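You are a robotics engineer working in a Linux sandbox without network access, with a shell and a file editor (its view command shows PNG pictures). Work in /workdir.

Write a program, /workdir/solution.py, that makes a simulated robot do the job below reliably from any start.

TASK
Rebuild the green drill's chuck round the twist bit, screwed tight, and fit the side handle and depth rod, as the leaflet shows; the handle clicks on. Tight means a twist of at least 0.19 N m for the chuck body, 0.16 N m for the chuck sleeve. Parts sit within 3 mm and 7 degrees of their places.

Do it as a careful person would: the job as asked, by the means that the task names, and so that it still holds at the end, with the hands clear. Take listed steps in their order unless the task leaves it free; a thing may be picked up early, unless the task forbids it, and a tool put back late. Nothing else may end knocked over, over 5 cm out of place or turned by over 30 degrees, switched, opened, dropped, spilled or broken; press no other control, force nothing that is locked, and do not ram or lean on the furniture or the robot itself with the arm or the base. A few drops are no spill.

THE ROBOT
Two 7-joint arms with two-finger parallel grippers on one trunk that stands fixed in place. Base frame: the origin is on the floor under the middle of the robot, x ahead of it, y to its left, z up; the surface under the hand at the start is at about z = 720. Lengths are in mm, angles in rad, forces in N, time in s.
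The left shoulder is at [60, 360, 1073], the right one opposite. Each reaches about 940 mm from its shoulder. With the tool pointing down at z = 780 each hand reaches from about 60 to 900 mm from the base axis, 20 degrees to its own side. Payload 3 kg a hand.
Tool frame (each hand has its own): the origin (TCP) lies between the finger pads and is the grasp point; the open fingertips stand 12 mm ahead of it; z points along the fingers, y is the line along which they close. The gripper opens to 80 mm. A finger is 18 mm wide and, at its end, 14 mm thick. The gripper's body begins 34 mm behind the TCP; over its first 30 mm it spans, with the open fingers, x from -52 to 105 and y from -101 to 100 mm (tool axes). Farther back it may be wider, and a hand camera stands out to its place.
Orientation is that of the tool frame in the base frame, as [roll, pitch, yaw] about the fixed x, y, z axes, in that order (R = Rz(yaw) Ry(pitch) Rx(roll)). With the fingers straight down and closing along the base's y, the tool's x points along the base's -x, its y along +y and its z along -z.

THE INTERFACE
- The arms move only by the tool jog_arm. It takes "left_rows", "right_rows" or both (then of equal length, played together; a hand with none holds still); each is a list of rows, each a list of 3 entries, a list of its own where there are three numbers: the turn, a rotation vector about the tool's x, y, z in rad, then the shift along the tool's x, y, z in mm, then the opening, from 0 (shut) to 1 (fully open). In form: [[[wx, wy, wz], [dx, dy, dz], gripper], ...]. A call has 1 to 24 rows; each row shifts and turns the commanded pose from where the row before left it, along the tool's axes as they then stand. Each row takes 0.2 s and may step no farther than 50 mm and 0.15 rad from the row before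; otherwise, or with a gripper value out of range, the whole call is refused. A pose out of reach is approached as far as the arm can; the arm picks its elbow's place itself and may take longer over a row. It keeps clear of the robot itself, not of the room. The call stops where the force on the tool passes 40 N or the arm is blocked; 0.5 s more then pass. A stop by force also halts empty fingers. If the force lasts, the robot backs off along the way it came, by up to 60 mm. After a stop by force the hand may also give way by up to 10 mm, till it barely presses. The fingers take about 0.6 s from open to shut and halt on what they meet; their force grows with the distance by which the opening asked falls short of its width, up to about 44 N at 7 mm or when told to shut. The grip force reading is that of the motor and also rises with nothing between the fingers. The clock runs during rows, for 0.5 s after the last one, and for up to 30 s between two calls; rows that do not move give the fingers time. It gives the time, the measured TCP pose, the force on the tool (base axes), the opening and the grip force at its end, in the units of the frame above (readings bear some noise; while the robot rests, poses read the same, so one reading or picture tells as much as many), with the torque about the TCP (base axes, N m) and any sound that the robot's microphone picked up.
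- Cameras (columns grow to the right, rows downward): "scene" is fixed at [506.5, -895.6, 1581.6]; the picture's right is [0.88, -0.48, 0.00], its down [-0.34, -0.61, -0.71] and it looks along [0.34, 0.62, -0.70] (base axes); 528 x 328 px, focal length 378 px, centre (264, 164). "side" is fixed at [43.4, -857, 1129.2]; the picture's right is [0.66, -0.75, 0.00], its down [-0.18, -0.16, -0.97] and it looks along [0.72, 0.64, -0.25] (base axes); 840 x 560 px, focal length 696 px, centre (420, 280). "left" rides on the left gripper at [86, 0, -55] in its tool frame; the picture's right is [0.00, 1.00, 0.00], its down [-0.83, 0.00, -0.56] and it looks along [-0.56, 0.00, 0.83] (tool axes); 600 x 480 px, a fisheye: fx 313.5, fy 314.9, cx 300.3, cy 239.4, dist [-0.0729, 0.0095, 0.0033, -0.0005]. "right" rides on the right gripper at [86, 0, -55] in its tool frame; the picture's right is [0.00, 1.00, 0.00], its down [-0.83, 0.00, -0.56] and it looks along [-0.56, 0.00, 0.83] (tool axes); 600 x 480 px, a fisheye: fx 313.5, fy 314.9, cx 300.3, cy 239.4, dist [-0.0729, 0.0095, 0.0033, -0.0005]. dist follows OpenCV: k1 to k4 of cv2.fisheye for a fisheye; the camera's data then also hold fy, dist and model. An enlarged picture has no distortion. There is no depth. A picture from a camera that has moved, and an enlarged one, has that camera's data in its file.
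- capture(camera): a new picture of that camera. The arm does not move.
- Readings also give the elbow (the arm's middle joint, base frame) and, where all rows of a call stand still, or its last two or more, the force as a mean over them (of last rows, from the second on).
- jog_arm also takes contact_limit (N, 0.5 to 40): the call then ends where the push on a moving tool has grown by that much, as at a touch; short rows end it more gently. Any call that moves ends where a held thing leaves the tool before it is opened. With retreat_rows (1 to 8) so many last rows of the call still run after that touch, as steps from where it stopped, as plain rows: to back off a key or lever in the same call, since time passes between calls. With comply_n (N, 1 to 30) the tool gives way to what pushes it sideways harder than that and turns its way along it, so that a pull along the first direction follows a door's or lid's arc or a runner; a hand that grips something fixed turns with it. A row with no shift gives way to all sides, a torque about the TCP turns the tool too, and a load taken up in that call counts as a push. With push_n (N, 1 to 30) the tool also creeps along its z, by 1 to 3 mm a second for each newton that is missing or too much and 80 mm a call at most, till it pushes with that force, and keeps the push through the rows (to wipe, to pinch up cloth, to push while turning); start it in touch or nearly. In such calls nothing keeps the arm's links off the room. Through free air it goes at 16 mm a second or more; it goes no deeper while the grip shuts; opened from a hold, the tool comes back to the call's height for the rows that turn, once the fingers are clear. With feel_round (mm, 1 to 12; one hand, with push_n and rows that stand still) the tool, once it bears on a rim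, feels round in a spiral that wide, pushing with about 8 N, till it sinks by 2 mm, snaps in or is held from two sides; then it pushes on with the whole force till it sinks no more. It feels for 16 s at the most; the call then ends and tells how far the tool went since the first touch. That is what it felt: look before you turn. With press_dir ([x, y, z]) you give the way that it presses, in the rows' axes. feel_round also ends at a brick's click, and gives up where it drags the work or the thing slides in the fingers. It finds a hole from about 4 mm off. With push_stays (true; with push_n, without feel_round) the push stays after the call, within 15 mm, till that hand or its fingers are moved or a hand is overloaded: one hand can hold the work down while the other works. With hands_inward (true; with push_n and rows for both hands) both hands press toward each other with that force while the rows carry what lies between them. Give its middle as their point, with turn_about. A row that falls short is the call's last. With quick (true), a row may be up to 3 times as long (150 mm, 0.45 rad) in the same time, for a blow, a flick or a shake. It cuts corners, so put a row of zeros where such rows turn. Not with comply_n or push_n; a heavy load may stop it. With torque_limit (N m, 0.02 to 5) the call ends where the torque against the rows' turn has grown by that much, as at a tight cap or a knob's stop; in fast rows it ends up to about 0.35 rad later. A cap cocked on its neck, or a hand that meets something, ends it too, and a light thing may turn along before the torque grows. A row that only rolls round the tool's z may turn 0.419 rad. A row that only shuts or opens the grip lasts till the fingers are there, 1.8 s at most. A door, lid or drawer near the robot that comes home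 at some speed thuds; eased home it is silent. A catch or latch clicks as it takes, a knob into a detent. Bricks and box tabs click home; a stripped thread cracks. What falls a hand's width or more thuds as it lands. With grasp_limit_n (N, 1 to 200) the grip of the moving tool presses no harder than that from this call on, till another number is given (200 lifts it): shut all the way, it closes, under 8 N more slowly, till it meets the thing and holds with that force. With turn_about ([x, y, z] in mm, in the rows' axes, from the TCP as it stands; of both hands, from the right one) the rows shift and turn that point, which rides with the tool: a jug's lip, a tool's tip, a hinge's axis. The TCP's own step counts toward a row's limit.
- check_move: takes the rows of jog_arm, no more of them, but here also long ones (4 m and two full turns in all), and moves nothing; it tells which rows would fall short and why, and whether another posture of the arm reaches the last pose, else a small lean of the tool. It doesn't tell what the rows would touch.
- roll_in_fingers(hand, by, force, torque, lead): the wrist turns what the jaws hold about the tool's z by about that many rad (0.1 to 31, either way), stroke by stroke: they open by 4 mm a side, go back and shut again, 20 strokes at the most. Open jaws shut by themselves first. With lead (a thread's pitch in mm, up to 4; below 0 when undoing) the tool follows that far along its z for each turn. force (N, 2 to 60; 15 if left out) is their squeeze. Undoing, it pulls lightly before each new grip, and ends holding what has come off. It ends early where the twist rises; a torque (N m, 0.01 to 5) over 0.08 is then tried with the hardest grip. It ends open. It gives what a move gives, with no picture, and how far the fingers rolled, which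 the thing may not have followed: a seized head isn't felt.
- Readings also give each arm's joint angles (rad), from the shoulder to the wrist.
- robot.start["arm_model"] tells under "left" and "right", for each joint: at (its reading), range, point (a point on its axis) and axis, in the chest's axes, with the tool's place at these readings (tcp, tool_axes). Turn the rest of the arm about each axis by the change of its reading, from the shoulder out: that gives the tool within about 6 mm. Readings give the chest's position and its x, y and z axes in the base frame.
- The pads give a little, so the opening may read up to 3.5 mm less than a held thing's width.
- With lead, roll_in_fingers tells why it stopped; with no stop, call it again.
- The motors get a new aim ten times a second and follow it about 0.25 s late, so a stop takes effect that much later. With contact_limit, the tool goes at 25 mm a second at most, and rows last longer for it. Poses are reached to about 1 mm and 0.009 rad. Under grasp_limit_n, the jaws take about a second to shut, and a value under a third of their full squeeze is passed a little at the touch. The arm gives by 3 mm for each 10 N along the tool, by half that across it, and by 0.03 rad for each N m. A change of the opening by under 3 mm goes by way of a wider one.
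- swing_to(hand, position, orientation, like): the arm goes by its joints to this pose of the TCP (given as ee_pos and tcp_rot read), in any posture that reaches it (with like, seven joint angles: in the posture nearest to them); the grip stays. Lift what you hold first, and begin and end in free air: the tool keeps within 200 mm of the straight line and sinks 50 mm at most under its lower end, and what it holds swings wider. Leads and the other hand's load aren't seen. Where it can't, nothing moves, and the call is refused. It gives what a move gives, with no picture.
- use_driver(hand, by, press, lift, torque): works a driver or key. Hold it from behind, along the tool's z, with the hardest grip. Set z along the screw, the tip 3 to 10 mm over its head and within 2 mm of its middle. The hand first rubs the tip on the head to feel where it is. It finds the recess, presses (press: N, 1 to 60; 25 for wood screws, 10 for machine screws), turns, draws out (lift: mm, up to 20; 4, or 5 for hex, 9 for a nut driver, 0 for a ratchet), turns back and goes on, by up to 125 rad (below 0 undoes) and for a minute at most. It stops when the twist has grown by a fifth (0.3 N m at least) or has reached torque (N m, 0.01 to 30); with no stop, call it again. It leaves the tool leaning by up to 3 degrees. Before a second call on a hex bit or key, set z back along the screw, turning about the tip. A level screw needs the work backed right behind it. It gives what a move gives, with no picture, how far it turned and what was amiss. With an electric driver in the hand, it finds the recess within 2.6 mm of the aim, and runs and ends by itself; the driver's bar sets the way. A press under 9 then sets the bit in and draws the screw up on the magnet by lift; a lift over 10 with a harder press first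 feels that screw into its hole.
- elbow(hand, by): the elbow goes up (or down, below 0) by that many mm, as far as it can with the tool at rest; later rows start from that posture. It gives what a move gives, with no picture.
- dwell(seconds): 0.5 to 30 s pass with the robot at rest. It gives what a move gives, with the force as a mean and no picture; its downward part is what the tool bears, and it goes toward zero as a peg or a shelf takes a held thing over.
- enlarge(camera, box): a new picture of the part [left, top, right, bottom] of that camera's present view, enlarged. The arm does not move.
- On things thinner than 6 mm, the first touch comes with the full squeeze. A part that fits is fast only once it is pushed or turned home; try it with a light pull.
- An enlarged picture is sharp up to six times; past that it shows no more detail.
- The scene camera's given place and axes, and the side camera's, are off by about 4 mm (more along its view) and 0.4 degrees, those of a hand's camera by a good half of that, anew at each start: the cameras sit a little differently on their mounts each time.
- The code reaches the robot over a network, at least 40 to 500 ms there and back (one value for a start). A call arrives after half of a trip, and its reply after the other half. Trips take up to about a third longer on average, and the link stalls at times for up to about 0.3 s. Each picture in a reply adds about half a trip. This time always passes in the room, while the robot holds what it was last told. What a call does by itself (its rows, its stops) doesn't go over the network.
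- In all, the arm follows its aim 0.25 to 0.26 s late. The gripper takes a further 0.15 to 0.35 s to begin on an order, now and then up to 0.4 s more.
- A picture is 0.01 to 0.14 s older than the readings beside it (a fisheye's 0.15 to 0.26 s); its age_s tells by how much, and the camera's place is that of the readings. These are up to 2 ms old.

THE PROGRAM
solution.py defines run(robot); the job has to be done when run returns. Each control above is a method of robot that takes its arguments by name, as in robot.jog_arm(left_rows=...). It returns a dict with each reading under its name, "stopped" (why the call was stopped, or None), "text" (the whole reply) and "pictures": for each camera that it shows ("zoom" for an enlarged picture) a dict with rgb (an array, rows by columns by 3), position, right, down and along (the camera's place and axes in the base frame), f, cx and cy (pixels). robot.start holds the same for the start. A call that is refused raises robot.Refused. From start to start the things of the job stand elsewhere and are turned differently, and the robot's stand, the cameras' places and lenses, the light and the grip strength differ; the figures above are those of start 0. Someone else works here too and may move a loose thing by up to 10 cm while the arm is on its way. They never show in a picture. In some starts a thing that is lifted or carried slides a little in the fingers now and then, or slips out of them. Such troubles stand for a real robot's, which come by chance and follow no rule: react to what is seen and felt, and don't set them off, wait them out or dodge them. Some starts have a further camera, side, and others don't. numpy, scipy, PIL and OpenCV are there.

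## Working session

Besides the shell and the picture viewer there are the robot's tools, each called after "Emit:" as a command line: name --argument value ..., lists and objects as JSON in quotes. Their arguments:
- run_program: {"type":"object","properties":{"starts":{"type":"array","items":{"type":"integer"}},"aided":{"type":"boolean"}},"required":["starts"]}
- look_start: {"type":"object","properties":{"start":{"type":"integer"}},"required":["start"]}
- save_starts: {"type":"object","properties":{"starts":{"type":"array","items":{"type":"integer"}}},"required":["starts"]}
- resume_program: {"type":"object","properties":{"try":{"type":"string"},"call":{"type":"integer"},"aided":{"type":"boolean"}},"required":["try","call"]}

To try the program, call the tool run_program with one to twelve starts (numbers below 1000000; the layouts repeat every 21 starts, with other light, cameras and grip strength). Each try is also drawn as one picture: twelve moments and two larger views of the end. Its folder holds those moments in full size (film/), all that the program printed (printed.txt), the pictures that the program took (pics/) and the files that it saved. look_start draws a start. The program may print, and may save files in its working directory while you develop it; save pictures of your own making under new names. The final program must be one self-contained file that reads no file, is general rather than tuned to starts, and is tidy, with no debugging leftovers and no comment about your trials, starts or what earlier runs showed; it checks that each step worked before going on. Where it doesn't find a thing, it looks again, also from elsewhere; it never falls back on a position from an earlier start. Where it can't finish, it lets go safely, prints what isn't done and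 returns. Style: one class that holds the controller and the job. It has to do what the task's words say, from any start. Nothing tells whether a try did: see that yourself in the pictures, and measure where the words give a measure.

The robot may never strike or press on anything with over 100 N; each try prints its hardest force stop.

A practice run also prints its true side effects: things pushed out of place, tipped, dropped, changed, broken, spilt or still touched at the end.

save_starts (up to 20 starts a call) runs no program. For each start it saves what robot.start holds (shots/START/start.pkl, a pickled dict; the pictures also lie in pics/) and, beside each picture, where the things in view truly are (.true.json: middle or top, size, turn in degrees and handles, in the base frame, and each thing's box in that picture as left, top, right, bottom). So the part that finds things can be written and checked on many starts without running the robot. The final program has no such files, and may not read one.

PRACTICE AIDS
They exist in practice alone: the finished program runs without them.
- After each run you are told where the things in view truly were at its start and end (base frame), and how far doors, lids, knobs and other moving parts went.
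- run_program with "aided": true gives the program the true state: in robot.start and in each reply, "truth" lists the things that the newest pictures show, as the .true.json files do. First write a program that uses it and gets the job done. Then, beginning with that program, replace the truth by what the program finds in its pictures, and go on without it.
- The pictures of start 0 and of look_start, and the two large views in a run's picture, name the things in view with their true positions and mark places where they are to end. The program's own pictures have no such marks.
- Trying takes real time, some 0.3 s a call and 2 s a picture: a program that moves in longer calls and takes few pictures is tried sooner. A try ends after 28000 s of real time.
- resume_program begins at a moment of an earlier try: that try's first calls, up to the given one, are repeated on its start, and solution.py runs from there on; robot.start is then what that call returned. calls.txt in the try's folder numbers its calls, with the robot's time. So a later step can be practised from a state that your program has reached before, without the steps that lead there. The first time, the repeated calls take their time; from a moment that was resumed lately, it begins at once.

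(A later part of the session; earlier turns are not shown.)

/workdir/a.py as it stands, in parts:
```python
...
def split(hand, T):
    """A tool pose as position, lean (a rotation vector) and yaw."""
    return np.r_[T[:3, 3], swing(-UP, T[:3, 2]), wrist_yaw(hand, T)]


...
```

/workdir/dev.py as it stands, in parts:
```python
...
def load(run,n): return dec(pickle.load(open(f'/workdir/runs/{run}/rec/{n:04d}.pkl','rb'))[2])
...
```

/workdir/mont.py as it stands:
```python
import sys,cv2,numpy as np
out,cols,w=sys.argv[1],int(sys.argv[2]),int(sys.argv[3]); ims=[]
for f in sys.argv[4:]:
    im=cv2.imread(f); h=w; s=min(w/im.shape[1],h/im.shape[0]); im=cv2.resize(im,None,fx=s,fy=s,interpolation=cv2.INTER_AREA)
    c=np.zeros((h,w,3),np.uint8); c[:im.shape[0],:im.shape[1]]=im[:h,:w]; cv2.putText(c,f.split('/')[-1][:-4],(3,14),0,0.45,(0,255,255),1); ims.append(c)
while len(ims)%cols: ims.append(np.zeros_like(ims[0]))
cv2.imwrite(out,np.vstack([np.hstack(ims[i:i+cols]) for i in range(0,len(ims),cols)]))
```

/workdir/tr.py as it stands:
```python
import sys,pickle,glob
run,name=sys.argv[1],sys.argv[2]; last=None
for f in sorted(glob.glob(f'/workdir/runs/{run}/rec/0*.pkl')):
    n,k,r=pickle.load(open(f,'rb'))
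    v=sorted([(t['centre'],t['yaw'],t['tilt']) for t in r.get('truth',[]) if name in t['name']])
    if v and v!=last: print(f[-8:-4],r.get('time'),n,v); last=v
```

View /workdir/tmp/m.png

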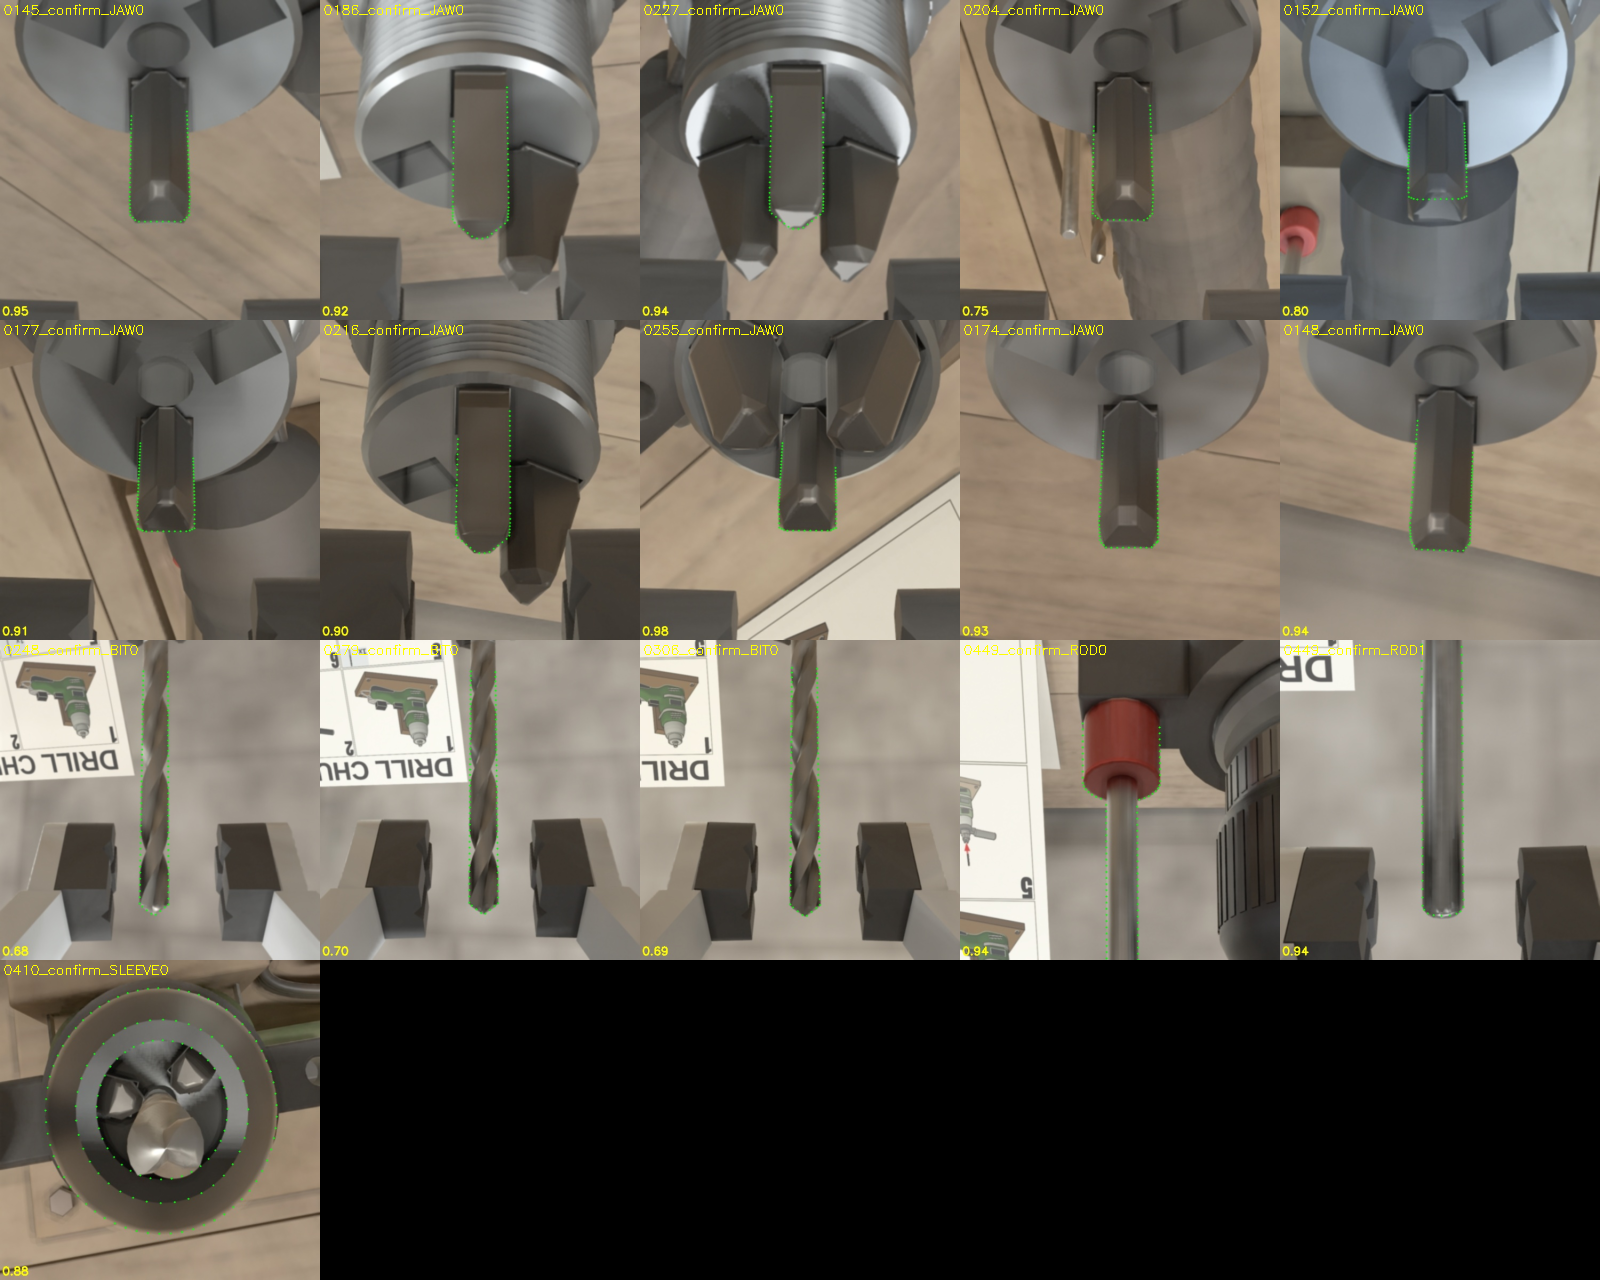

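```bash
cd /workdir && sed -n '/plan side/,/plan chuck body/p' runs/015_start1/log.txt | cut -c1-220 | grep -v "settle<"; python tr.py 015_start1 handle | head -40; grep -h "insert<fit_jaw\|press<insert\|check_hold JAW\|pick JAW" runs/015_*/log.txt | grep -v "settle" | cut -c1-210
```

```text
  plan side handle left grip 5 at [677. 369. 740.   0.   0.   0.  16.] to [ 610.  163.  740.    0.    0.    0. -120.] False 0.56 2.08 cpu1.8
#25 t=47.4 travel<park  right=16 p=[481.3 -378.4 1034.1] F=[0.1 0.5 0.9] Mz=0.02 w=80.0 cpu2.5 
#26 t=50.8 travel<pick  left=12 p=[677.9 367.9 770.8] F=[-0.4 -0.8 0.0] Mz=0.03 w=52.2  
  fit 29 pick HANDLE [734.15 384.69 719.44] yaw16.3 tilt0.0 share=0.82 err[-0.3  0.  -0.6] true yaw16.0 tilt0 z[720.0, 750.0]
#31 t=55.5 pick<fetch  left=7 cl=5 p=[675.5 367.7 740.2] F=[-0.3 -0.6 0.7] Mz=-0.03 w=52.2  
#32 t=56.6 grip<pick  left=1 grasp_limit_n=200 p=[675.5 367.7 740.2] F=[0.8 -0.7 0.8] Mz=-0.04 w=28.9  
#33 t=58.2 pick<fetch  left=5 p=[676.7 367.1 784.2] F=[0.2 -0.5 -1.4] Mz=0.02 w=28.9  
#34 t=60.8 travel<hover  left=24 p=[674.1 362.0 828.0] F=[0.2 -0.5 0.0] Mz=-0.01 w=0.0  stopped in row 8: the held thing left the tool; the commanded pose is now the measured one
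>>> 34 Trouble: the side handle slipped out of the fingers.
#35 t=62.6 back_off  left=6 cl=15 p=[673.7 362.0 858.0] F=[0.4 0.8 0.1] Mz=-0.01 w=0.0  
#36 t=64.6 travel<locate  left=6 p=[574.2 365.8 934.6] F=[0.0 -0.4 -0.3] Mz=0.01 w=0.0  
  fit 39 spot HANDLE [749.99 363.41 719.88] yaw-0.0 tilt0.0 share=0.94 err[ 0.7  0.4 -0.2] true yaw0.0 tilt0 z[720.0, 750.0]
  plan side handle left grip 5 at [688. 363. 740.   0.   0.   0.  -0.] to [ 610.  163.  740.    0.    0.    0. -120.] False 0.55 2.08 cpu2.1
#40 t=72.3 travel<pick  left=8 p=[688.1 362.6 771.7] F=[-0.7 0.5 0.3] Mz=0.0 w=51.7 cpu2.9 
  fit 43 pick HANDLE [748.8  362.99 719.6 ] yaw0.1 tilt0.0 share=0.79 err[-0.5 -0.1 -0.4] true yaw0.0 tilt0 z[720.0, 750.0]
#46 t=77.8 pick<fetch  left=7 cl=5 p=[686.8 363.1 739.6] F=[-0.6 0.1 -0.2] Mz=0.0 w=51.7  
#47 t=79.5 grip<pick  left=1 grasp_limit_n=200 p=[686.8 363.0 739.4] F=[0.4 -1.3 0.2] Mz=0.0 w=29.2  
#48 t=81.1 pick<fetch  left=5 p=[686.4 362.9 784.4] F=[-0.1 -0.1 -2.1] Mz=0.04 w=29.2  
#49 t=87.1 travel<hover  left=24 p=[613.0 170.4 787.3] F=[0.3 -0.4 -1.1] Mz=0.0 w=28.9  
#50 t=88.2 travel<hover  left=3 p=[609.4 162.5 785.3] F=[-0.9 0.3 -2.0] Mz=0.02 w=28.9  
  fit 53 check_hold HANDLE [578.13 108.23 765.26] yaw-119.9 tilt0.3 share=0.36 err[-0.4 -0.6 -1.6] true yaw-120.0 tilt6 z[763.0, 800.0]
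  fit 53 check_hold HANDLE [578.3  108.85 764.05] yaw-120.0 tilt0.5 share=0.35 err[-0.1 -0.1 -2.6] true yaw-120.0 tilt6 z[763.0, 800.0]
  fit 53 check_hold HANDLE [578.3  108.85 764.05] yaw-120.0 tilt0.5 share=0.35 err[-0.1 -0.1 -2.6] true yaw-120.0 tilt6 z[763.0, 800.0]
#54 t=92.8 set_down<fetch  left=8 cl=4 p=[610.1 164.1 744.7] F=[-1.0 0.3 -0.3] Mz=0.02 w=28.9  
#55 t=94.9 set_down<fetch  left=12 cl=2 p=[610.6 163.4 741.7] F=[0.1 0.4 -0.2] Mz=-0.02 w=28.9  stopped in row 8: CONTACT
#56 t=95.9 grip<let_go  left=1 grasp_limit_n=200 p=[610.6 163.4 741.7] F=[-0.1 0.2 0.2] Mz=0.0 w=52.0  
#57 t=97.3 lift<let_go  left=4 p=[610.6 162.3 774.1] F=[0.2 -0.4 0.7] Mz=-0.02 w=52.0  
  plan side handle right grip 0 at [580. 110. 736.   0.   0.   0.  60.] to [780. -30. 934.   0.   0.   0.  90.] True 0.75 0.67 cpu0.5
#58 t=103.5 travel<park  left=24 p=[481.4 380.4 1034.8] F=[-0.2 0.0 -0.8] Mz=-0.03 w=52.0  
#59 t=108.4 travel<pick  right=20 p=[579.7 109.3 767.2] F=[-0.5 -1.1 0.0] Mz=-0.01 w=80.0  
  fit 62 pick HANDLE [578.77 109.16 719.69] yaw-119.2 tilt0.0 share=0.61 err[-0.1 -0.3 -0.4] true yaw-119.0 tilt0 z[720.0, 750.0]
#65 t=114.1 pick<fetch  right=7 cl=5 p=[576.9 109.3 736.3] F=[-0.4 0.0 0.0] Mz=-0.02 w=80.0  
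#66 t=115.8 grip<pick  right=1 grasp_limit_n=200 p=[576.7 109.3 735.9] F=[0.4 0.8 0.5] Mz=-0.01 w=57.5  
#67 t=117.3 pick<fetch  right=5 p=[576.6 109.2 781.3] F=[0.6 0.2 -1.2] Mz=0.01 w=57.5  
#68 t=121.5 travel<hover  right=17 p=[703.4 -28.0 1046.1] F=[0.1 -0.4 0.0] Mz=-0.01 w=0.0  heard: thud | stopped in row 13: the held thing left the tool; the commanded pose is now the measured one
>>> 68 Trouble: the side handle slipped out of the fingers.
#69 t=123.3 back_off  right=6 cl=15 p=[703.9 -27.8 1075.6] F=[0.4 0.0 -0.7] Mz=0.0 w=0.0  
#70 t=128.0 travel<park  right=18 p=[480.2 -380.3 1033.8] F=[-0.1 0.3 -0.4] Mz=-0.04 w=0.0  
#71 t=131.6 travel<locate  left=14 p=[582.8 12.3 933.3] F=[0.1 -0.5 -0.4] Mz=0.01 w=0.1  
  fit 74 spot HANDLE [650.8   25.57 719.88] yaw-72.2 tilt0.0 share=0.87 err[-0.   0.7 -0.2] true yaw-72.0 tilt0 z[720.0, 750.0]
  plan side handle left grip 5 at [632.  85. 740.   0.   0.   0. -72.] to [ 610.  163.  740.    0.    0.    0. -120.] False 0.62 2.08 cpu1.9
#75 t=140.6 travel<pick  left=15 p=[633.2 85.5 770.9] F=[0.3 0.0 0.0] Mz=0.02 w=52.2 cpu2.7 
  fit 78 pick HANDLE [650.37  25.52 719.59] yaw-72.3 tilt0.0 share=0.83 err[-0.4  0.6 -0.5] true yaw-72.0 tilt0 z[720.0, 750.0]
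#81 t=145.8 pick<fetch  left=7 cl=5 p=[631.2 85.1 740.5] F=[0.3 0.8 0.4] Mz=0.0 w=52.2  
#82 t=147.4 grip<pick  left=1 grasp_limit_n=200 p=[631.2 85.2 740.3] F=[-0.4 0.2 -0.1] Mz=-0.03 w=29.0  
#83 t=149.0 pick<fetch  left=5 p=[631.5 84.6 786.3] F=[0.6 0.1 -1.3] Mz=0.02 w=29.0  
#84 t=151.8 travel<hover  left=10 p=[610.5 163.7 784.0] F=[1.0 0.1 -1.3] Mz=0.01 w=28.7  
  fit 87 check_hold HANDLE [579.15 108.75 763.07] yaw-119.9 tilt0.5 share=0.40 err[ 0.6  0.1 -1.1] true yaw-120.0 tilt6 z[761.0, 798.0]
  fit 87 check_hold HANDLE [578.75 108.   762.79] yaw-119.9 tilt0.5 share=0.41 err[ 0.2 -0.7 -1.4] true yaw-120.0 tilt6 z[761.0, 798.0]
  fit 87 check_hold HANDLE [578.75 108.   762.79] yaw-119.9 tilt0.5 share=0.41 err[ 0.2 -0.7 -1.4] true yaw-120.0 tilt6 z[761.0, 798.0]
#88 t=156.4 set_down<fetch  left=8 cl=4 p=[610.3 163.8 747.4] F=[-0.1 1.4 -1.0] Mz=0.03 w=28.7  
#89 t=158.6 set_down<fetch  left=14 cl=2 p=[610.1 164.9 742.1] F=[0.3 1.7 -0.3] Mz=0.03 w=28.7  stopped in row 8: CONTACT
#90 t=159.8 grip<let_go  left=1 grasp_limit_n=200 p=[610.4 163.8 742.1] F=[-0.3 0.2 -0.4] Mz=-0.02 w=52.0  
#91 t=161.3 lift<let_go  left=4 p=[610.2 163.5 775.0] F=[0.5 0.1 -0.6] Mz=0.03 w=52.0  
  plan side handle right grip 0 at [579. 111. 736.   0.   0.   0.  60.] to [780. -30. 934.   0.   0.   0.  90.] True 0.75 0.67 cpu0.7
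#92 t=167.7 travel<park  left=24 p=[480.4 380.1 1034.0] F=[-0.6 -0.4 0.0] Mz=0.03 w=52.0  
#93 t=169.7 park<travel swing_to hand=left p=[480.0 380.1 1033.5] F=[-0.1 -0.6 -0.4] Mz=-0.02 w=52.0  
#94 t=174.7 travel<pick  right=20 p=[579.2 110.8 768.1] F=[-0.5 0.1 0.8] Mz=0.0 w=79.3  
  fit 97 pick HANDLE [581.36 107.79 719.81] yaw-120.6 tilt0.0 share=0.67 err[ 0.4  0.7 -0.2] true yaw-121.0 tilt0 z[720.0, 750.0]
#100 t=180.4 pick<fetch  right=7 cl=5 p=[581.1 107.9 735.8] F=[0.3 0.7 -1.4] Mz=0.02 w=79.3  
#101 t=182.2 grip<pick  right=1 grasp_limit_n=200 p=[581.2 107.6 735.7] F=[0.1 0.3 0.2] Mz=0.03 w=58.0  
#102 t=183.8 pick<fetch  right=5 p=[581.7 108.2 781.2] F=[-0.4 -0.1 -1.6] Mz=-0.03 w=58.0  
#103 t=189.2 travel<hover  right=17 p=[779.0 -30.0 985.8] F=[0.4 -1.0 -0.3] Mz=0.0 w=58.0  
  fit 106 check_hold HANDLE [779.13 -29.84 969.61] yaw-89.7 tilt0.6 share=0.52 err[-0.3  0.4 -1.3] true yaw-90.0 tilt1 z[970.0, 1002.0]
  fit 106 check_hold HANDLE [779.17 -30.21 969.7 ] yaw-89.4 tilt0.9 share=0.64 err[-0.4 -0.2 -0.8] true yaw-90.0 tilt1 z[970.0, 1002.0]
  fit 106 check_hold HANDLE [779.17 -30.21 969.7 ] yaw-89.4 tilt0.9 share=0.64 err[-0.4 -0.2 -0.8] true yaw-90.0 tilt1 z[970.0, 1002.0]
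#109 t=195.2 insert<fit_handle  right=15 cl=3 p=[780.3 -29.7 952.4] F=[-1.0 1.7 -2.5] Mz=0.01 w=58.0  stopped in row 6: CONTACT
#110 t=198.7 press<insert  right=4 push_n=8 feel_round=3 p=[780.3 -30.1 934.2] F=[-2.7 -1.1 -0.2] Mz=0.0 w=58.0  the right tool went since the first touch: [-0.1 -0.4 -6.2] | heard: snap | stopped in row 4: it sank and b
#111 t=200.1 press<fit_handle  right=4 push_n=12 p=[780.2 -30.2 933.8] F=[-3.1 -0.8 11.2] Mz=0.01 w=58.0  
#112 t=201.4 press<fit_handle  right=4 push_n=20 p=[780.0 -30.2 933.5] F=[-7.5 -3.4 19.3] Mz=0.03 w=58.0  
#113 t=203.8 grip<let_go  right=1 grasp_limit_n=200 p=[780.0 -30.2 933.6] F=[-0.3 0.5 0.1] Mz=-0.01 w=77.7  
#114 t=205.6 lift<let_go  right=6 p=[780.4 -30.2 965.1] F=[-0.5 -0.6 -1.0] Mz=-0.02 w=77.7  
  fit 117 confirm HANDLE [780.1  -30.12 917.3 ] yaw-89.7 tilt0.3 share=0.69 err[-0.1  0.  -0.5] true yaw-90.0 tilt0 z[918.0, 948.0]
  plan chuck body right grip 0 at [ 728. -301.  746.    0.    0.    0.   -0.] to [780. -30. 977.   0.   0.   0.  -0.] True 0.40 0.41 cpu2.0
0001 2.1 jog_arm [([691.0, 372.0, 735.0], 16.0, 0)]
0033 58.2 jog_arm [([692.0, 372.0, 779.0], 16.0, 0)]
0034 60.8 jog_arm [([704.0, 363.0, 735.0], 0.0, 0)]
0048 81.1 jog_arm [([704.0, 363.0, 780.0], 0.0, 0)]
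0049 87.1 jog_arm [([606.0, 155.0, 783.0], -114.0, 6)]
0050 88.2 jog_arm [([601.0, 148.0, 781.0], -120.0, 6)]
0051 89.3 dwell [([601.0, 148.0, 782.0], -120.0, 6)]
0054 92.8 jog_arm [([601.0, 149.0, 741.0], -120.0, 6)]
0055 94.9 jog_arm [([602.0, 148.0, 738.0], -120.0, 6)]
0056 95.9 jog_arm [([601.0, 149.0, 735.0], -119.0, 0)]
0066 115.8 jog_arm [([600.0, 150.0, 735.0], -120.0, 0)]
0067 117.3 jog_arm [([600.0, 150.0, 780.0], -120.0, 0)]
0068 121.5 jog_arm [([637.0, 68.0, 735.0], -72.0, 0)]
0083 149.0 jog_arm [([637.0, 67.0, 781.0], -72.0, 0)]
0084 151.8 jog_arm [([602.0, 148.0, 780.0], -120.0, 6)]
0085 152.9 dwell [([601.0, 148.0, 779.0], -120.0, 6)]
0086 None enlarge [([602.0, 148.0, 779.0], -120.0, 6)]
0087 None enlarge [([601.0, 148.0, 779.0], -120.0, 6)]
0088 156.4 jog_arm [([601.0, 148.0, 743.0], -120.0, 6)]
0089 158.6 jog_arm [([601.0, 149.0, 738.0], -120.0, 5)]
0090 159.8 jog_arm [([604.0, 146.0, 735.0], -121.0, 0)]
0102 183.8 jog_arm [([605.0, 147.0, 780.0], -121.0, 0)]
0103 189.2 jog_arm [([779.0, 15.0, 985.0], -90.0, 1)]
0104 190.2 dwell [([779.0, 15.0, 986.0], -90.0, 1)]
0107 192.7 jog_arm [([779.0, 16.0, 958.0], -90.0, 0)]
0108 193.5 jog_arm [([780.0, 16.0, 958.0], -90.0, 0)]
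0109 195.2 jog_arm [([780.0, 16.0, 948.0], -90.0, 4)]
0110 198.7 jog_arm [([780.0, 15.0, 933.0], -90.0, 1)]
0111 200.1 jog_arm [([780.0, 15.0, 933.0], -90.0, 0)]
#42 t=78.7 press<insert  right=4 push_n=8 feel_round=3 p=[779.9 -130.4 936.4] F=[-1.1 -1.5 0.1] Mz=0.01 w=57.2  the right tool went since the first touch: [-0.5 0.0 -0.9] | heard: snap | stopped in row 4: it sa
  fit 109 pick JAW [774.96 181.35 744.86] yaw-90.0 tilt0.1 share=0.67 err[-0.   1.4 -0.1] true yaw-90.0 tilt0 z[745.0, 777.0]
  fit 119 check_hold JAW [651.15  -7.61 763.05] yaw-0.1 tilt2.1 share=1.00 err[-0.4  0.4  0. ] true yaw0.0 tilt0 z[763.0, 795.0]
  fit 127 pick JAW [649.93  -5.93 720.11] yaw1.3 tilt0.0 share=0.84 err[-0.1  0.   0.1] true yaw0.0 tilt0 z[720.0, 752.0]
  fit 135 check_hold JAW [ 786.13 -120.82 1003.91] yaw50.4 tilt1.4 share=0.95 err[ 0.2  1.1 -1.1] true yaw50.0 tilt1 z[1005.0, 1037.0]
#140 t=273.7 insert<fit_jaw  right=10 cl=3 p=[788.3 -121.2 1002.6] F=[1.0 -0.1 0.2] Mz=0.04 w=5.2  stopped in row 5: CONTACT
#141 t=277.9 press<insert  right=4 push_n=8 feel_round=2 p=[788.7 -119.9 990.3] F=[0.1 0.0 1.5] Mz=0.0 w=5.2  the right tool went since the first touch: [0.4 1.2 -12.3] | stopped in row 4: it sank and bears aga
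  fit 150 pick JAW [772.8  129.83 745.25] yaw-90.0 tilt0.3 share=0.71 err[-2.2 -0.1  0.2] true yaw-90.0 tilt0 z[745.0, 777.0]
  fit 158 check_hold JAW [648.66  -6.77 765.22] yaw179.6 tilt3.0 share=0.41 err[-0.3  1.1  0.2] true yaw180.0 tilt2 z[765.0, 797.0]
  fit 158 check_hold JAW [648.98  -8.07 764.53] yaw179.5 tilt5.3 share=0.47 err[-0.1  0.4 -0.5] true yaw180.0 tilt2 z[765.0, 797.0]
  fit 158 check_hold JAW [648.99  -8.04 764.56] yaw179.5 tilt5.6 share=0.47 err[-0.1  0.5 -0.5] true yaw180.0 tilt2 z[765.0, 797.0]
  fit 166 pick JAW [649.92  -8.11 719.75] yaw179.4 tilt0.0 share=0.91 err[-0.1 -0.1 -0.3] true yaw180.0 tilt0 z[720.0, 752.0]
  fit 176 check_hold JAW [ 773.59 -126.51 1000.11] yaw169.7 tilt1.9 share=0.87 err[ 1.   0.3 -0.9] true yaw171.0 tilt1 z[1001.0, 1033.0]
#181 t=352.7 insert<fit_jaw  right=11 cl=3 p=[765.8 -127.2 1003.9] F=[-0.2 0.1 0.5] Mz=-0.02 w=5.3  stopped in row 6: CONTACT
#182 t=356.5 press<insert  right=4 push_n=8 feel_round=2 p=[767.2 -127.2 989.6] F=[0.6 -1.5 0.3] Mz=-0.01 w=5.3  the right tool went since the first touch: [1.3 0.1 -14.0] | stopped in row 4: it sank and bears 
  fit 190 pick JAW [772.36  79.89 745.19] yaw-90.0 tilt0.3 share=0.72 err[-2.7 -0.   0.2] true yaw-90.0 tilt0 z[745.0, 777.0]
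  fit 200 check_hold JAW [647.96  -6.11 766.08] yaw179.9 tilt3.7 share=0.49 err[-0.1  1.9  0. ] true yaw-179.0 tilt3 z[766.0, 798.0]
  fit 200 check_hold JAW [648.15  -6.52 765.86] yaw-180.0 tilt3.9 share=0.53 err[ 0.   1.6 -0.2] true yaw-179.0 tilt3 z[766.0, 798.0]
  fit 200 check_hold JAW [648.15  -6.91 765.69] yaw-179.7 tilt6.1 share=0.44 err[ 0.1  1.8 -0.4] true yaw-179.0 tilt3 z[766.0, 798.0]
  fit 209 pick JAW [650.82  -6.35 719.71] yaw179.9 tilt0.0 share=0.88 err[ 0.8 -0.4 -0.3] true yaw-179.0 tilt0 z[720.0, 752.0]
  fit 218 check_hold JAW [ 781.11 -137.67 1001.77] yaw-70.1 tilt2.5 share=0.85 err[ 0.   1.6 -1.2] true yaw-69.0 tilt0 z[1003.0, 1035.0]
#223 t=437.0 insert<fit_jaw  right=10 cl=3 p=[784.9 -142.0 995.0] F=[-0.1 -0.6 -0.1] Mz=-0.01 w=5.4  stopped in row 8: CONTACT
#243 t=495.8 press<insert  left=4 push_n=8 feel_round=3 p=[779.2 -128.3 1038.6] F=[-0.1 -2.5 7.4] Mz=0.0 w=5.4  the left tool went since the first touch: [0.5 0.9 -0.6]
#110 t=198.7 press<insert  right=4 push_n=8 feel_round=3 p=[780.3 -30.1 934.2] F=[-2.7 -1.1 -0.2] Mz=0.0 w=58.0  the right tool went since the first touch: [-0.1 -0.4 -6.2] | heard: snap | stopped in row 4: it 
  fit 175 pick JAW [775.08 280.25 744.73] yaw-90.3 tilt0.2 share=0.78 err[ 0.   0.3 -0.3] true yaw-90.0 tilt0 z[745.0, 777.0]
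  fit 182 check_hold JAW [625.56  -3.81 768.22] yaw0.1 tilt0.5 share=0.99 err[-0.3  0.2  0.2] true yaw0.0 tilt1 z[768.0, 800.0]
  fit 190 pick JAW [625.43  -5.69 719.93] yaw-0.0 tilt0.0 share=0.66 err[-0.6  0.3 -0.1] true yaw0.0 tilt0 z[720.0, 752.0]
  fit 198 check_hold JAW [ 781.85  -20.92 1003.61] yaw81.2 tilt0.9 share=0.97 err[ 0.6  0.9 -0.4] true yaw81.0 tilt0 z[1004.0, 1036.0]
#200 t=376.7 insert<fit_jaw  right=11 cl=3 p=[782.2 -16.3 990.4] F=[-0.3 0.1 -0.1] Mz=-0.05 w=5.3  
#65 t=119.4 press<insert  right=4 push_n=8 feel_round=3 p=[780.6 -80.2 976.1] F=[-1.8 -0.4 -1.2] Mz=0.0 w=30.3  the right tool went since the first touch: [0.0 0.0 0.0] | stopped in row 4: it sank and bears aga
  fit 117 pick JAW [775.19 230.42 744.81] yaw-90.4 tilt0.3 share=0.67 err[ 0.1  0.5 -0.2] true yaw-90.0 tilt0 z[745.0, 777.0]
  fit 125 check_hold JAW [628.35  -6.25 763.68] yaw0.3 tilt1.7 share=0.98 err[-0.1 -0.3 -0.4] true yaw0.0 tilt0 z[764.0, 796.0]
  fit 134 pick JAW [625.06  -5.26 720.05] yaw-1.0 tilt0.0 share=0.75 err[ 0.1 -0.2  0.1] true yaw0.0 tilt0 z[720.0, 752.0]
  fit 142 check_hold JAW [ 779.5   -68.52 1003.31] yaw93.9 tilt0.5 share=1.00 err[-0.5  0.4 -0.7] true yaw94.0 tilt0 z[1004.0, 1036.0]
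#147 t=279.9 insert<fit_jaw  right=10 cl=3 p=[779.2 -65.6 1001.3] F=[0.4 0.4 -0.6] Mz=0.02 w=5.2  stopped in row 5: CONTACT
#148 t=285.7 press<insert  right=4 push_n=8 feel_round=2 p=[779.7 -64.9 989.3] F=[-3.4 -1.9 3.0] Mz=0.02 w=5.2  the right tool went since the first touch: [0.7 0.8 0.0] | stopped in row 4: it sank and bears aga
#94 t=182.4 press<insert  right=4 push_n=8 feel_round=3 p=[779.0 -129.8 976.7] F=[-0.6 -0.7 0.0] Mz=-0.03 w=30.3  the right tool went since the first touch: [1.4 -0.4 -7.7] | stopped in row 4: it sank and bears
  fit 140 pick JAW [774.92 180.36 744.67] yaw-90.2 tilt0.2 share=0.84 err[-0.1  0.4 -0.3] true yaw-90.0 tilt0 z[745.0, 777.0]
  fit 150 check_hold JAW [650.46  -5.48 764.26] yaw-0.2 tilt0.9 share=1.00 err[ 0.2 -0.5 -0.8] true yaw0.0 tilt0 z[765.0, 797.0]
  fit 158 pick JAW [649.53  -6.13 719.7 ] yaw-1.6 tilt0.0 share=0.93 err[-0.5 -0.1 -0.3] true yaw0.0 tilt0 z[720.0, 752.0]
  fit 168 check_hold JAW [ 783.81 -120.74 1002.45] yaw75.6 tilt0.2 share=0.94 err[-0.4  0.2 -0.6] true yaw76.0 tilt0 z[1003.0, 1035.0]
#173 t=344.0 insert<fit_jaw  right=10 cl=3 p=[783.2 -115.9 989.4] F=[0.9 -0.2 -0.8] Mz=0.0 w=5.3  stopped in row 10: CONTACT
  fit 182 pick JAW [775.34 130.51 744.41] yaw-90.2 tilt0.7 share=0.78 err[ 0.4  0.3 -0.6] true yaw-90.0 tilt0 z[745.0, 777.0]
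  fit 191 check_hold JAW [648.12  -5.52 766.91] yaw179.0 tilt0.7 share=0.85 err[ 0.  -1.4 -1.1] true yaw179.0 tilt2 z[768.0, 800.0]
  fit 199 pick JAW [650.44  -5.19 719.73] yaw-180.0 tilt0.0 share=0.90 err[-0.6 -0.2 -0.3] true yaw-180.0 tilt0 z[720.0, 752.0]
  fit 207 check_hold JAW [ 772.3  -131.61 1004.71] yaw-165.2 tilt2.0 share=0.86 err[-0.3  0.5 -0.3] true yaw-165.0 tilt0 z[1005.0, 1037.0]
#212 t=420.9 insert<fit_jaw  right=10 cl=3 p=[765.3 -133.4 989.3] F=[-1.4 -0.1 0.4] Mz=-0.02 w=5.2  
  fit 220 pick JAW [774.13  80.76 744.76] yaw-90.2 tilt0.6 share=0.56 err[-0.9  0.6 -0.2] true yaw-90.0 tilt0 z[745.0, 777.0]
  fit 229 check_hold JAW [651.69  -3.74 764.7 ] yaw-61.4 tilt2.7 share=0.53 err[-0.3 -0.4 -0.3] true yaw-61.0 tilt2 z[765.0, 797.0]
  fit 229 check_hold JAW [652.32  -3.15 764.17] yaw-60.3 tilt2.2 share=0.80 err[ 0.4  0.2 -0.8] true yaw-61.0 tilt2 z[765.0, 797.0]
  fit 237 pick JAW [648.91  -7.53 719.79] yaw-61.6 tilt0.0 share=0.88 err[-0.6  0.3 -0.2] true yaw-61.0 tilt0 z[720.0, 752.0]
  fit 245 check_hold JAW [ 786.93 -137.38 1002.04] yaw-44.6 tilt0.5 share=1.00 err[ 0.1  0.2 -1. ] true yaw-45.0 tilt1 z[1003.0, 1035.0]
#250 t=490.8 insert<fit_jaw  right=10 cl=3 p=[789.6 -139.7 997.2] F=[1.3 0.1 -0.8] Mz=0.01 w=5.3  stopped in row 7: CONTACT
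#251 t=496.7 press<insert  right=4 push_n=8 feel_round=2 p=[790.6 -139.5 989.3] F=[-0.8 -0.2 0.1] Mz=-0.02 w=5.3  the right tool went since the first touch: [1.0 0.2 0.0] | stopped in row 4: it sank and bears a
#301 t=602.5 press<insert  right=4 push_n=8 feel_round=3 p=[782.0 -129.6 1036.3] F=[1.2 -1.2 8.0] Mz=-0.01 w=5.5  the right tool went since the first touch: [3.2 -0.9 -0.5]
#432 t=887.4 press<insert  left=4 push_n=8 feel_round=3 p=[777.1 -172.7 1052.1] F=[1.2 1.4 6.8] Mz=-0.03 w=5.2  the left tool went since the first touch: [0.6 -2.6 -0.5]
#443 t=905.9 press<insert  left=4 push_n=8 feel_round=3 p=[778.2 -170.0 1021.9] F=[-0.4 0.2 0.4] Mz=0.01 w=5.2  the left tool went since the first touch: [1.2 0.4 -30.0] | stopped in row 4: it sank and bears ag
#87 t=191.8 press<insert  right=4 push_n=8 feel_round=3 p=[779.9 -129.9 977.0] F=[-1.7 -0.8 -0.8] Mz=0.0 w=30.3  the right tool went since the first touch: [0.0 0.0 0.0] | stopped in row 4: it sank and bears ag
  fit 141 pick JAW [774.76 181.05 744.88] yaw-90.3 tilt0.1 share=0.65 err[-0.2  1.1 -0.1] true yaw-90.0 tilt0 z[745.0, 777.0]
  fit 149 check_hold JAW [603.78  -3.57 765.38] yaw0.3 tilt1.3 share=0.87 err[ 0.4 -0.6 -0.6] true yaw0.0 tilt0 z[766.0, 798.0]
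  fit 158 pick JAW [601.5   -2.63 719.89] yaw0.6 tilt0.0 share=0.64 err[-0.5  0.4 -0.1] true yaw0.0 tilt0 z[720.0, 752.0]
  fit 165 check_hold JAW [ 792.19 -126.88 1006.04] yaw14.4 tilt1.7 share=0.89 err[-0.2 -0.3 -1. ] true yaw14.0 tilt0 z[1007.0, 1039.0]
#170 t=364.4 insert<fit_jaw  right=9 cl=3 p=[792.6 -126.4 994.1] F=[-0.1 -1.5 -0.4] Mz=0.02 w=5.7  stopped in row 8: CONTACT
  fit 130 pick JAW [774.85 280.35 744.65] yaw-90.2 tilt0.2 share=0.78 err[-0.1  0.4 -0.4] true yaw-90.0 tilt0 z[745.0, 777.0]
  fit 139 check_hold JAW [ 788.54  -27.65 1003.89] yaw21.1 tilt4.5 share=0.94 err[ 0.4  0.2 -0.2] true yaw21.0 tilt3 z[1004.0, 1037.0]
#144 t=298.9 insert<fit_jaw  left=10 cl=3 p=[792.3 -25.4 991.1] F=[-0.4 0.6 0.5] Mz=-0.02 w=5.7  stopped in row 10: CONTACT
```

```bash
cd /workdir && python mont.py tmp/m.png 4 400 runs/015_start0/ov/0{109,150,158,190,200}_*JAW0.jpg runs/015_start2/ov/0{182,191,220,229,259}_*0.jpg  runs/015_start1/ov/0{053,106}_*.jpg runs/015_start2/ov/0{269,427}_*0.jpg
```

```text
(no output)
```

View /workdir/tmp/m.png

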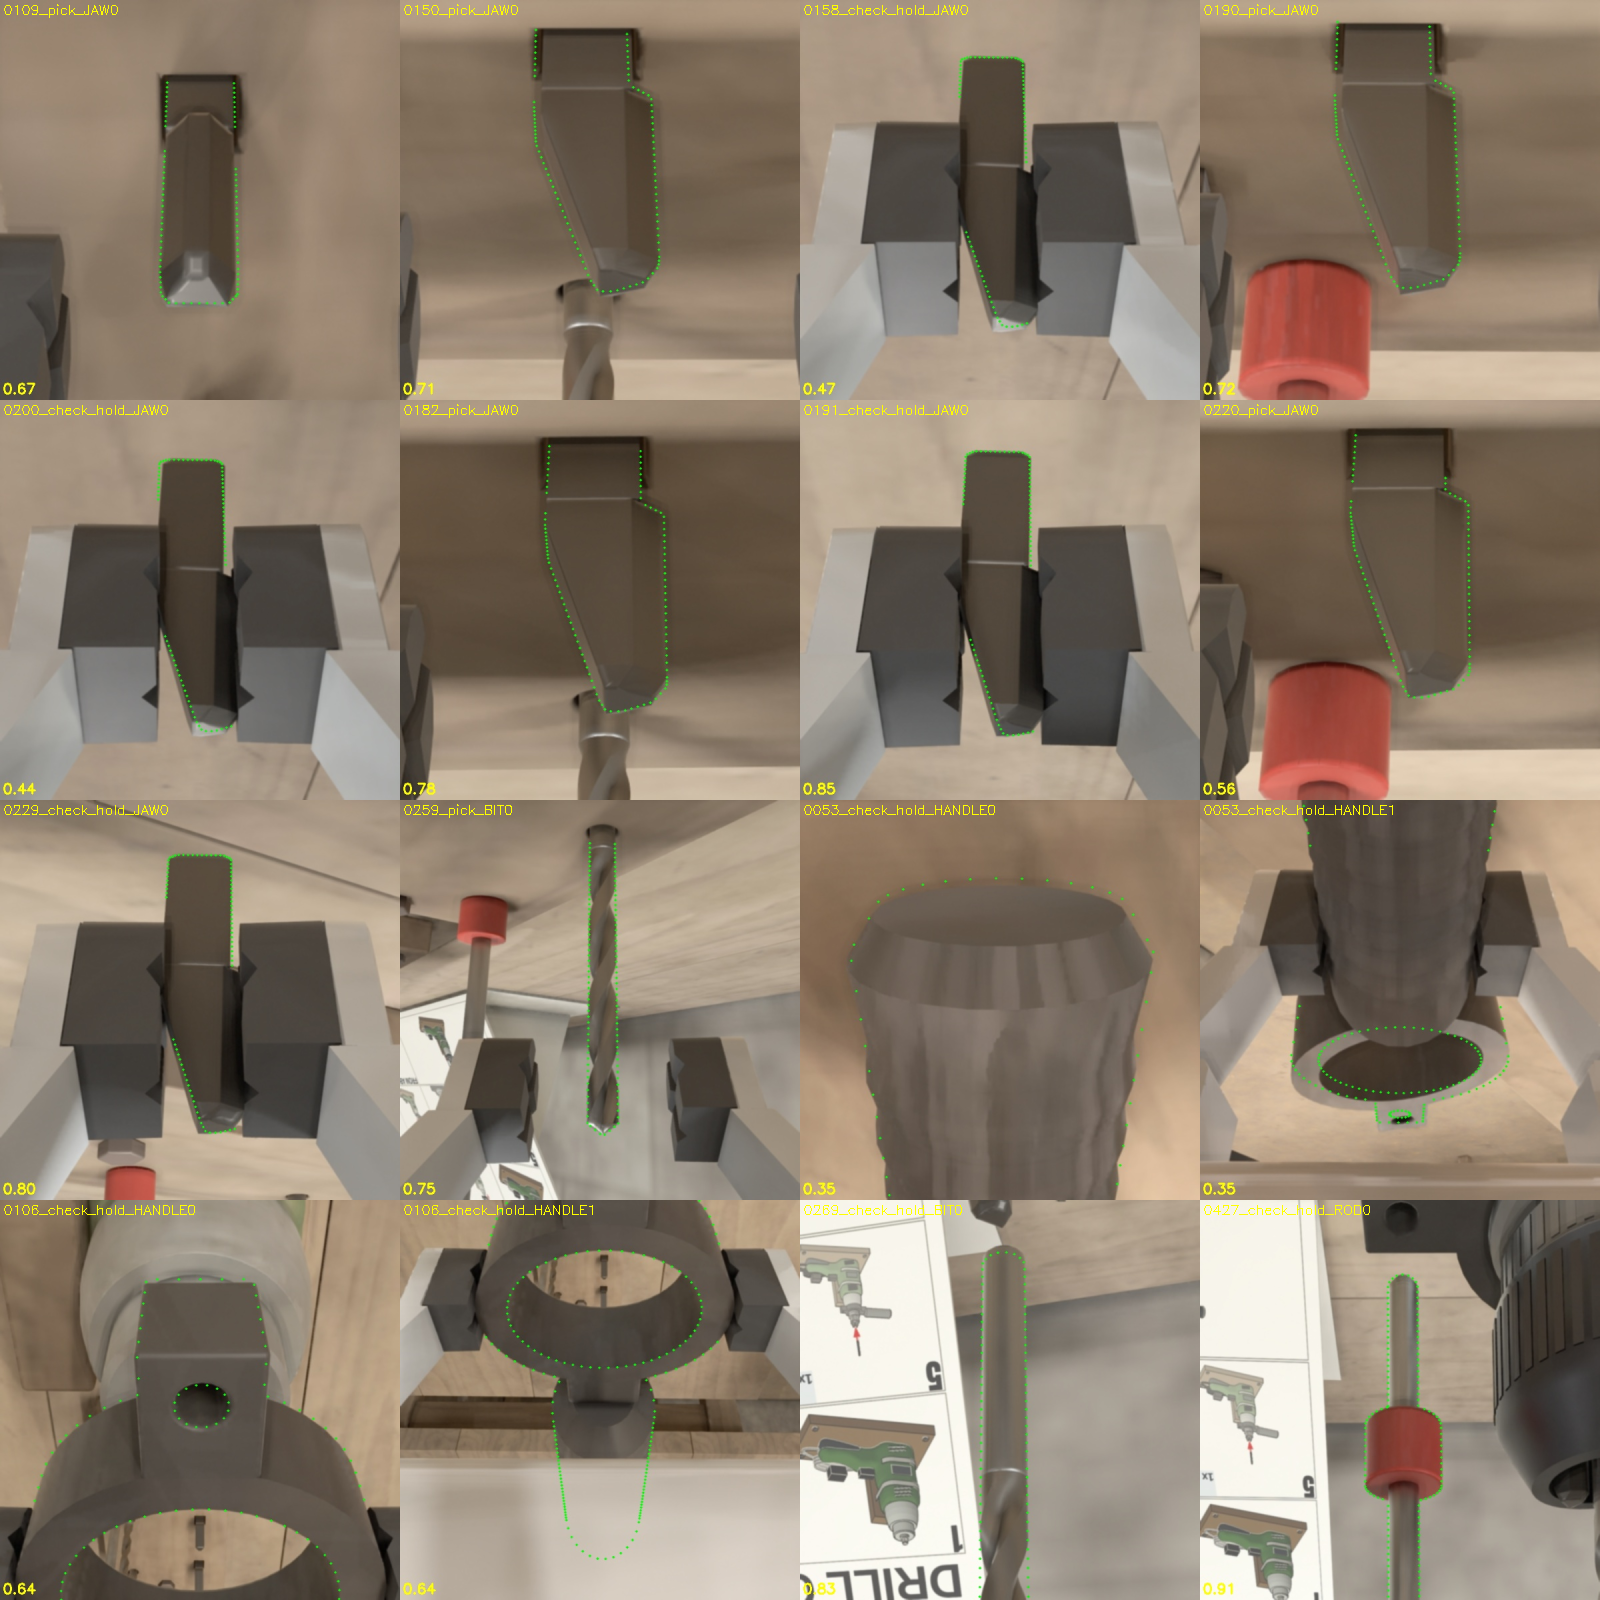

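```bash
cd /workdir && python - <<'E'
import pickle,glob,numpy as np
for n in range(20):
    s=pickle.load(open(f'shots/{n}/start.pkl','rb')); p=s['pictures']['scene']
    print(n,p['position'],np.round(p['along'],2),p['f'],p['rgb'].shape,list(s['pictures']))
import dev
for n in (441,442,443,444,445):
    print(n,[l for l in dev.load('015_start2',n)['text'].split('\n') if not l.startswith(('left','right','chest'))], list(dev.load('015_start2',n).keys())[-8:])
E
grep -h "heard" runs/015*/log.txt | sed 's/p=\[.*w=//' | cut -c1-160
```

```text
0 [ 506.5 -895.6 1581.6] [ 0.34  0.62 -0.7 ] 377.9 (328, 528, 3) ['scene', 'right', 'left', 'side']
1 [ 264.9 1415.6 1837.4] [ 0.26 -0.78 -0.56] 450.6 (328, 528, 3) ['scene', 'right', 'left', 'side']
2 [ 497.6 -886.5 1589.2] [ 0.27  0.67 -0.69] 400.6 (328, 528, 3) ['scene', 'right', 'left', 'side']
3 [ 208.8 -697.9 1625.2] [ 0.51  0.44 -0.74] 450.6 (328, 528, 3) ['scene', 'right', 'left', 'side']
4 [ 489.2  382.5 1722.7] [ 0.24 -0.45 -0.86] 319.8 (328, 528, 3) ['scene', 'right', 'left', 'side']
5 [   60.5 -1075.5  1719.4] [ 0.52  0.61 -0.59] 450.6 (328, 528, 3) ['scene', 'right', 'left', 'side']
6 [ 410.7 -961.8 1468.4] [ 0.4   0.71 -0.59] 406.2 (328, 528, 3) ['scene', 'right', 'left', 'side']
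7 [ 551.5  566.6 1598.8] [ 0.16 -0.62 -0.77] 367.4 (328, 528, 3) ['scene', 'right', 'left', 'side']
8 [ 514.   524.8 1654. ] [ 0.2  -0.55 -0.81] 344.9 (328, 528, 3) ['scene', 'right', 'left', 'side']
9 [  90.2 -611.5 1495.4] [ 0.62  0.48 -0.62] 427.3 (328, 528, 3) ['scene', 'right', 'left', 'side']
10 [ 123.4 -730.6 1406.6] [ 0.61  0.6  -0.51] 450.6 (328, 528, 3) ['scene', 'right', 'left', 'side']
11 [  195.3 -1146.3  1748.7] [ 0.41  0.67 -0.62] 450.6 (328, 528, 3) ['scene', 'right', 'left', 'side']
12 [ 391.8  278.9 1718.9] [ 0.33 -0.47 -0.81] 398.5 (328, 528, 3) ['scene', 'right', 'left', 'side']
13 [ 230.9 -866.5 1847.7] [ 0.37  0.59 -0.72] 450.6 (328, 528, 3) ['scene', 'right', 'left', 'side']
14 [ 496.6  442.5 1621.7] [ 0.21 -0.59 -0.78] 382.1 (328, 528, 3) ['scene', 'right', 'left', 'side']
15 [  360.2 -1119.6  1578.9] [ 0.3   0.79 -0.54] 450.6 (328, 528, 3) ['scene', 'right', 'left', 'side']
16 [ 254.4 -828.  1423.9] [ 0.48  0.69 -0.54] 442.9 (328, 528, 3) ['scene', 'right', 'left', 'side']
17 [ 411.6 -690.4 1732.7] [ 0.4   0.49 -0.77] 439.9 (328, 528, 3) ['scene', 'right', 'left', 'side']
18 [ 129.7 -613.8 1598.2] [ 0.58  0.39 -0.71] 450.6 (328, 528, 3) ['scene', 'right', 'left', 'side']
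19 [  311.4 -1058.4  1871. ] [ 0.34  0.65 -0.68] 450.6 (328, 528, 3) ['scene', 'right', 'left', 'side']
441 ['time: 896.9'] ['right_finger_force', 'right_joint angles', 'right_elbow', "left joints allow a turn about the tool's z of", 'chest position', 'chest axes', 'truth', 'pictures']
442 ['time: 898.6', "stopped in row 5 (left hand): the force on the tool changed by as much as was asked; the commanded pose now lies on the row's line, as far along as the tool got"] ['right_joint angles', 'right_elbow', "left joints allow a turn about the tool's z of", 'chest position', 'chest axes', 'stopped in row 5 (left hand)', 'truth', 'pictures']
443 ['time: 905.9', 'the left tool went since the first touch: [1.2, 0.4, -30.0]', 'stopped in row 4 (left hand): it sank and bears again, or is held from two sides; the commanded pose is now the measured one'] ['right_elbow', "left joints allow a turn about the tool's z of", 'the left tool went since the first touch', 'chest position', 'chest axes', 'stopped in row 4 (left hand)', 'truth', 'pictures']
444 ['time: 907.4'] ['right_finger_force', 'right_joint angles', 'right_elbow', "left joints allow a turn about the tool's z of", 'chest position', 'chest axes', 'truth', 'pictures']
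445 ['time: 908.9'] ['right_finger_force', 'right_joint angles', 'right_elbow', "left joints allow a turn about the tool's z of", 'chest position', 'chest axes', 'truth', 'pictures']
#42 t=78.7 press<insert  right=4 push_n=8 feel_round=3 57.2  the right tool went since the first touch: [-0.5 0.0 -0.9] | heard: snap | stopped in row 4: it san
#68 t=121.5 travel<hover  right=17 0.0  heard: thud | stopped in row 13: the held thing left the tool; the commanded pose is now the measured one
#110 t=198.7 press<insert  right=4 push_n=8 feel_round=3 58.0  the right tool went since the first touch: [-0.1 -0.4 -6.2] | heard: snap | stopped in row 4: it 
#44 t=78.7 press<fit_handle  right=4 push_n=12 57.5  heard: snap
#71 t=141.1 insert<fit_handle  right=15 cl=3 57.1  heard: snap | stopped in row 15: CONTACTheard: snap | stopped in row 15: the force on the tool changed by as 
#44 t=98.8 press<fit_handle  right=4 push_n=12 57.9  heard: snap
#58 t=119.3 insert<fit_handle  right=15 cl=3 57.7  heard: snap | stopped in row 15: CONTACTheard: snap | stopped in row 15: the force on the tool changed by as 
```

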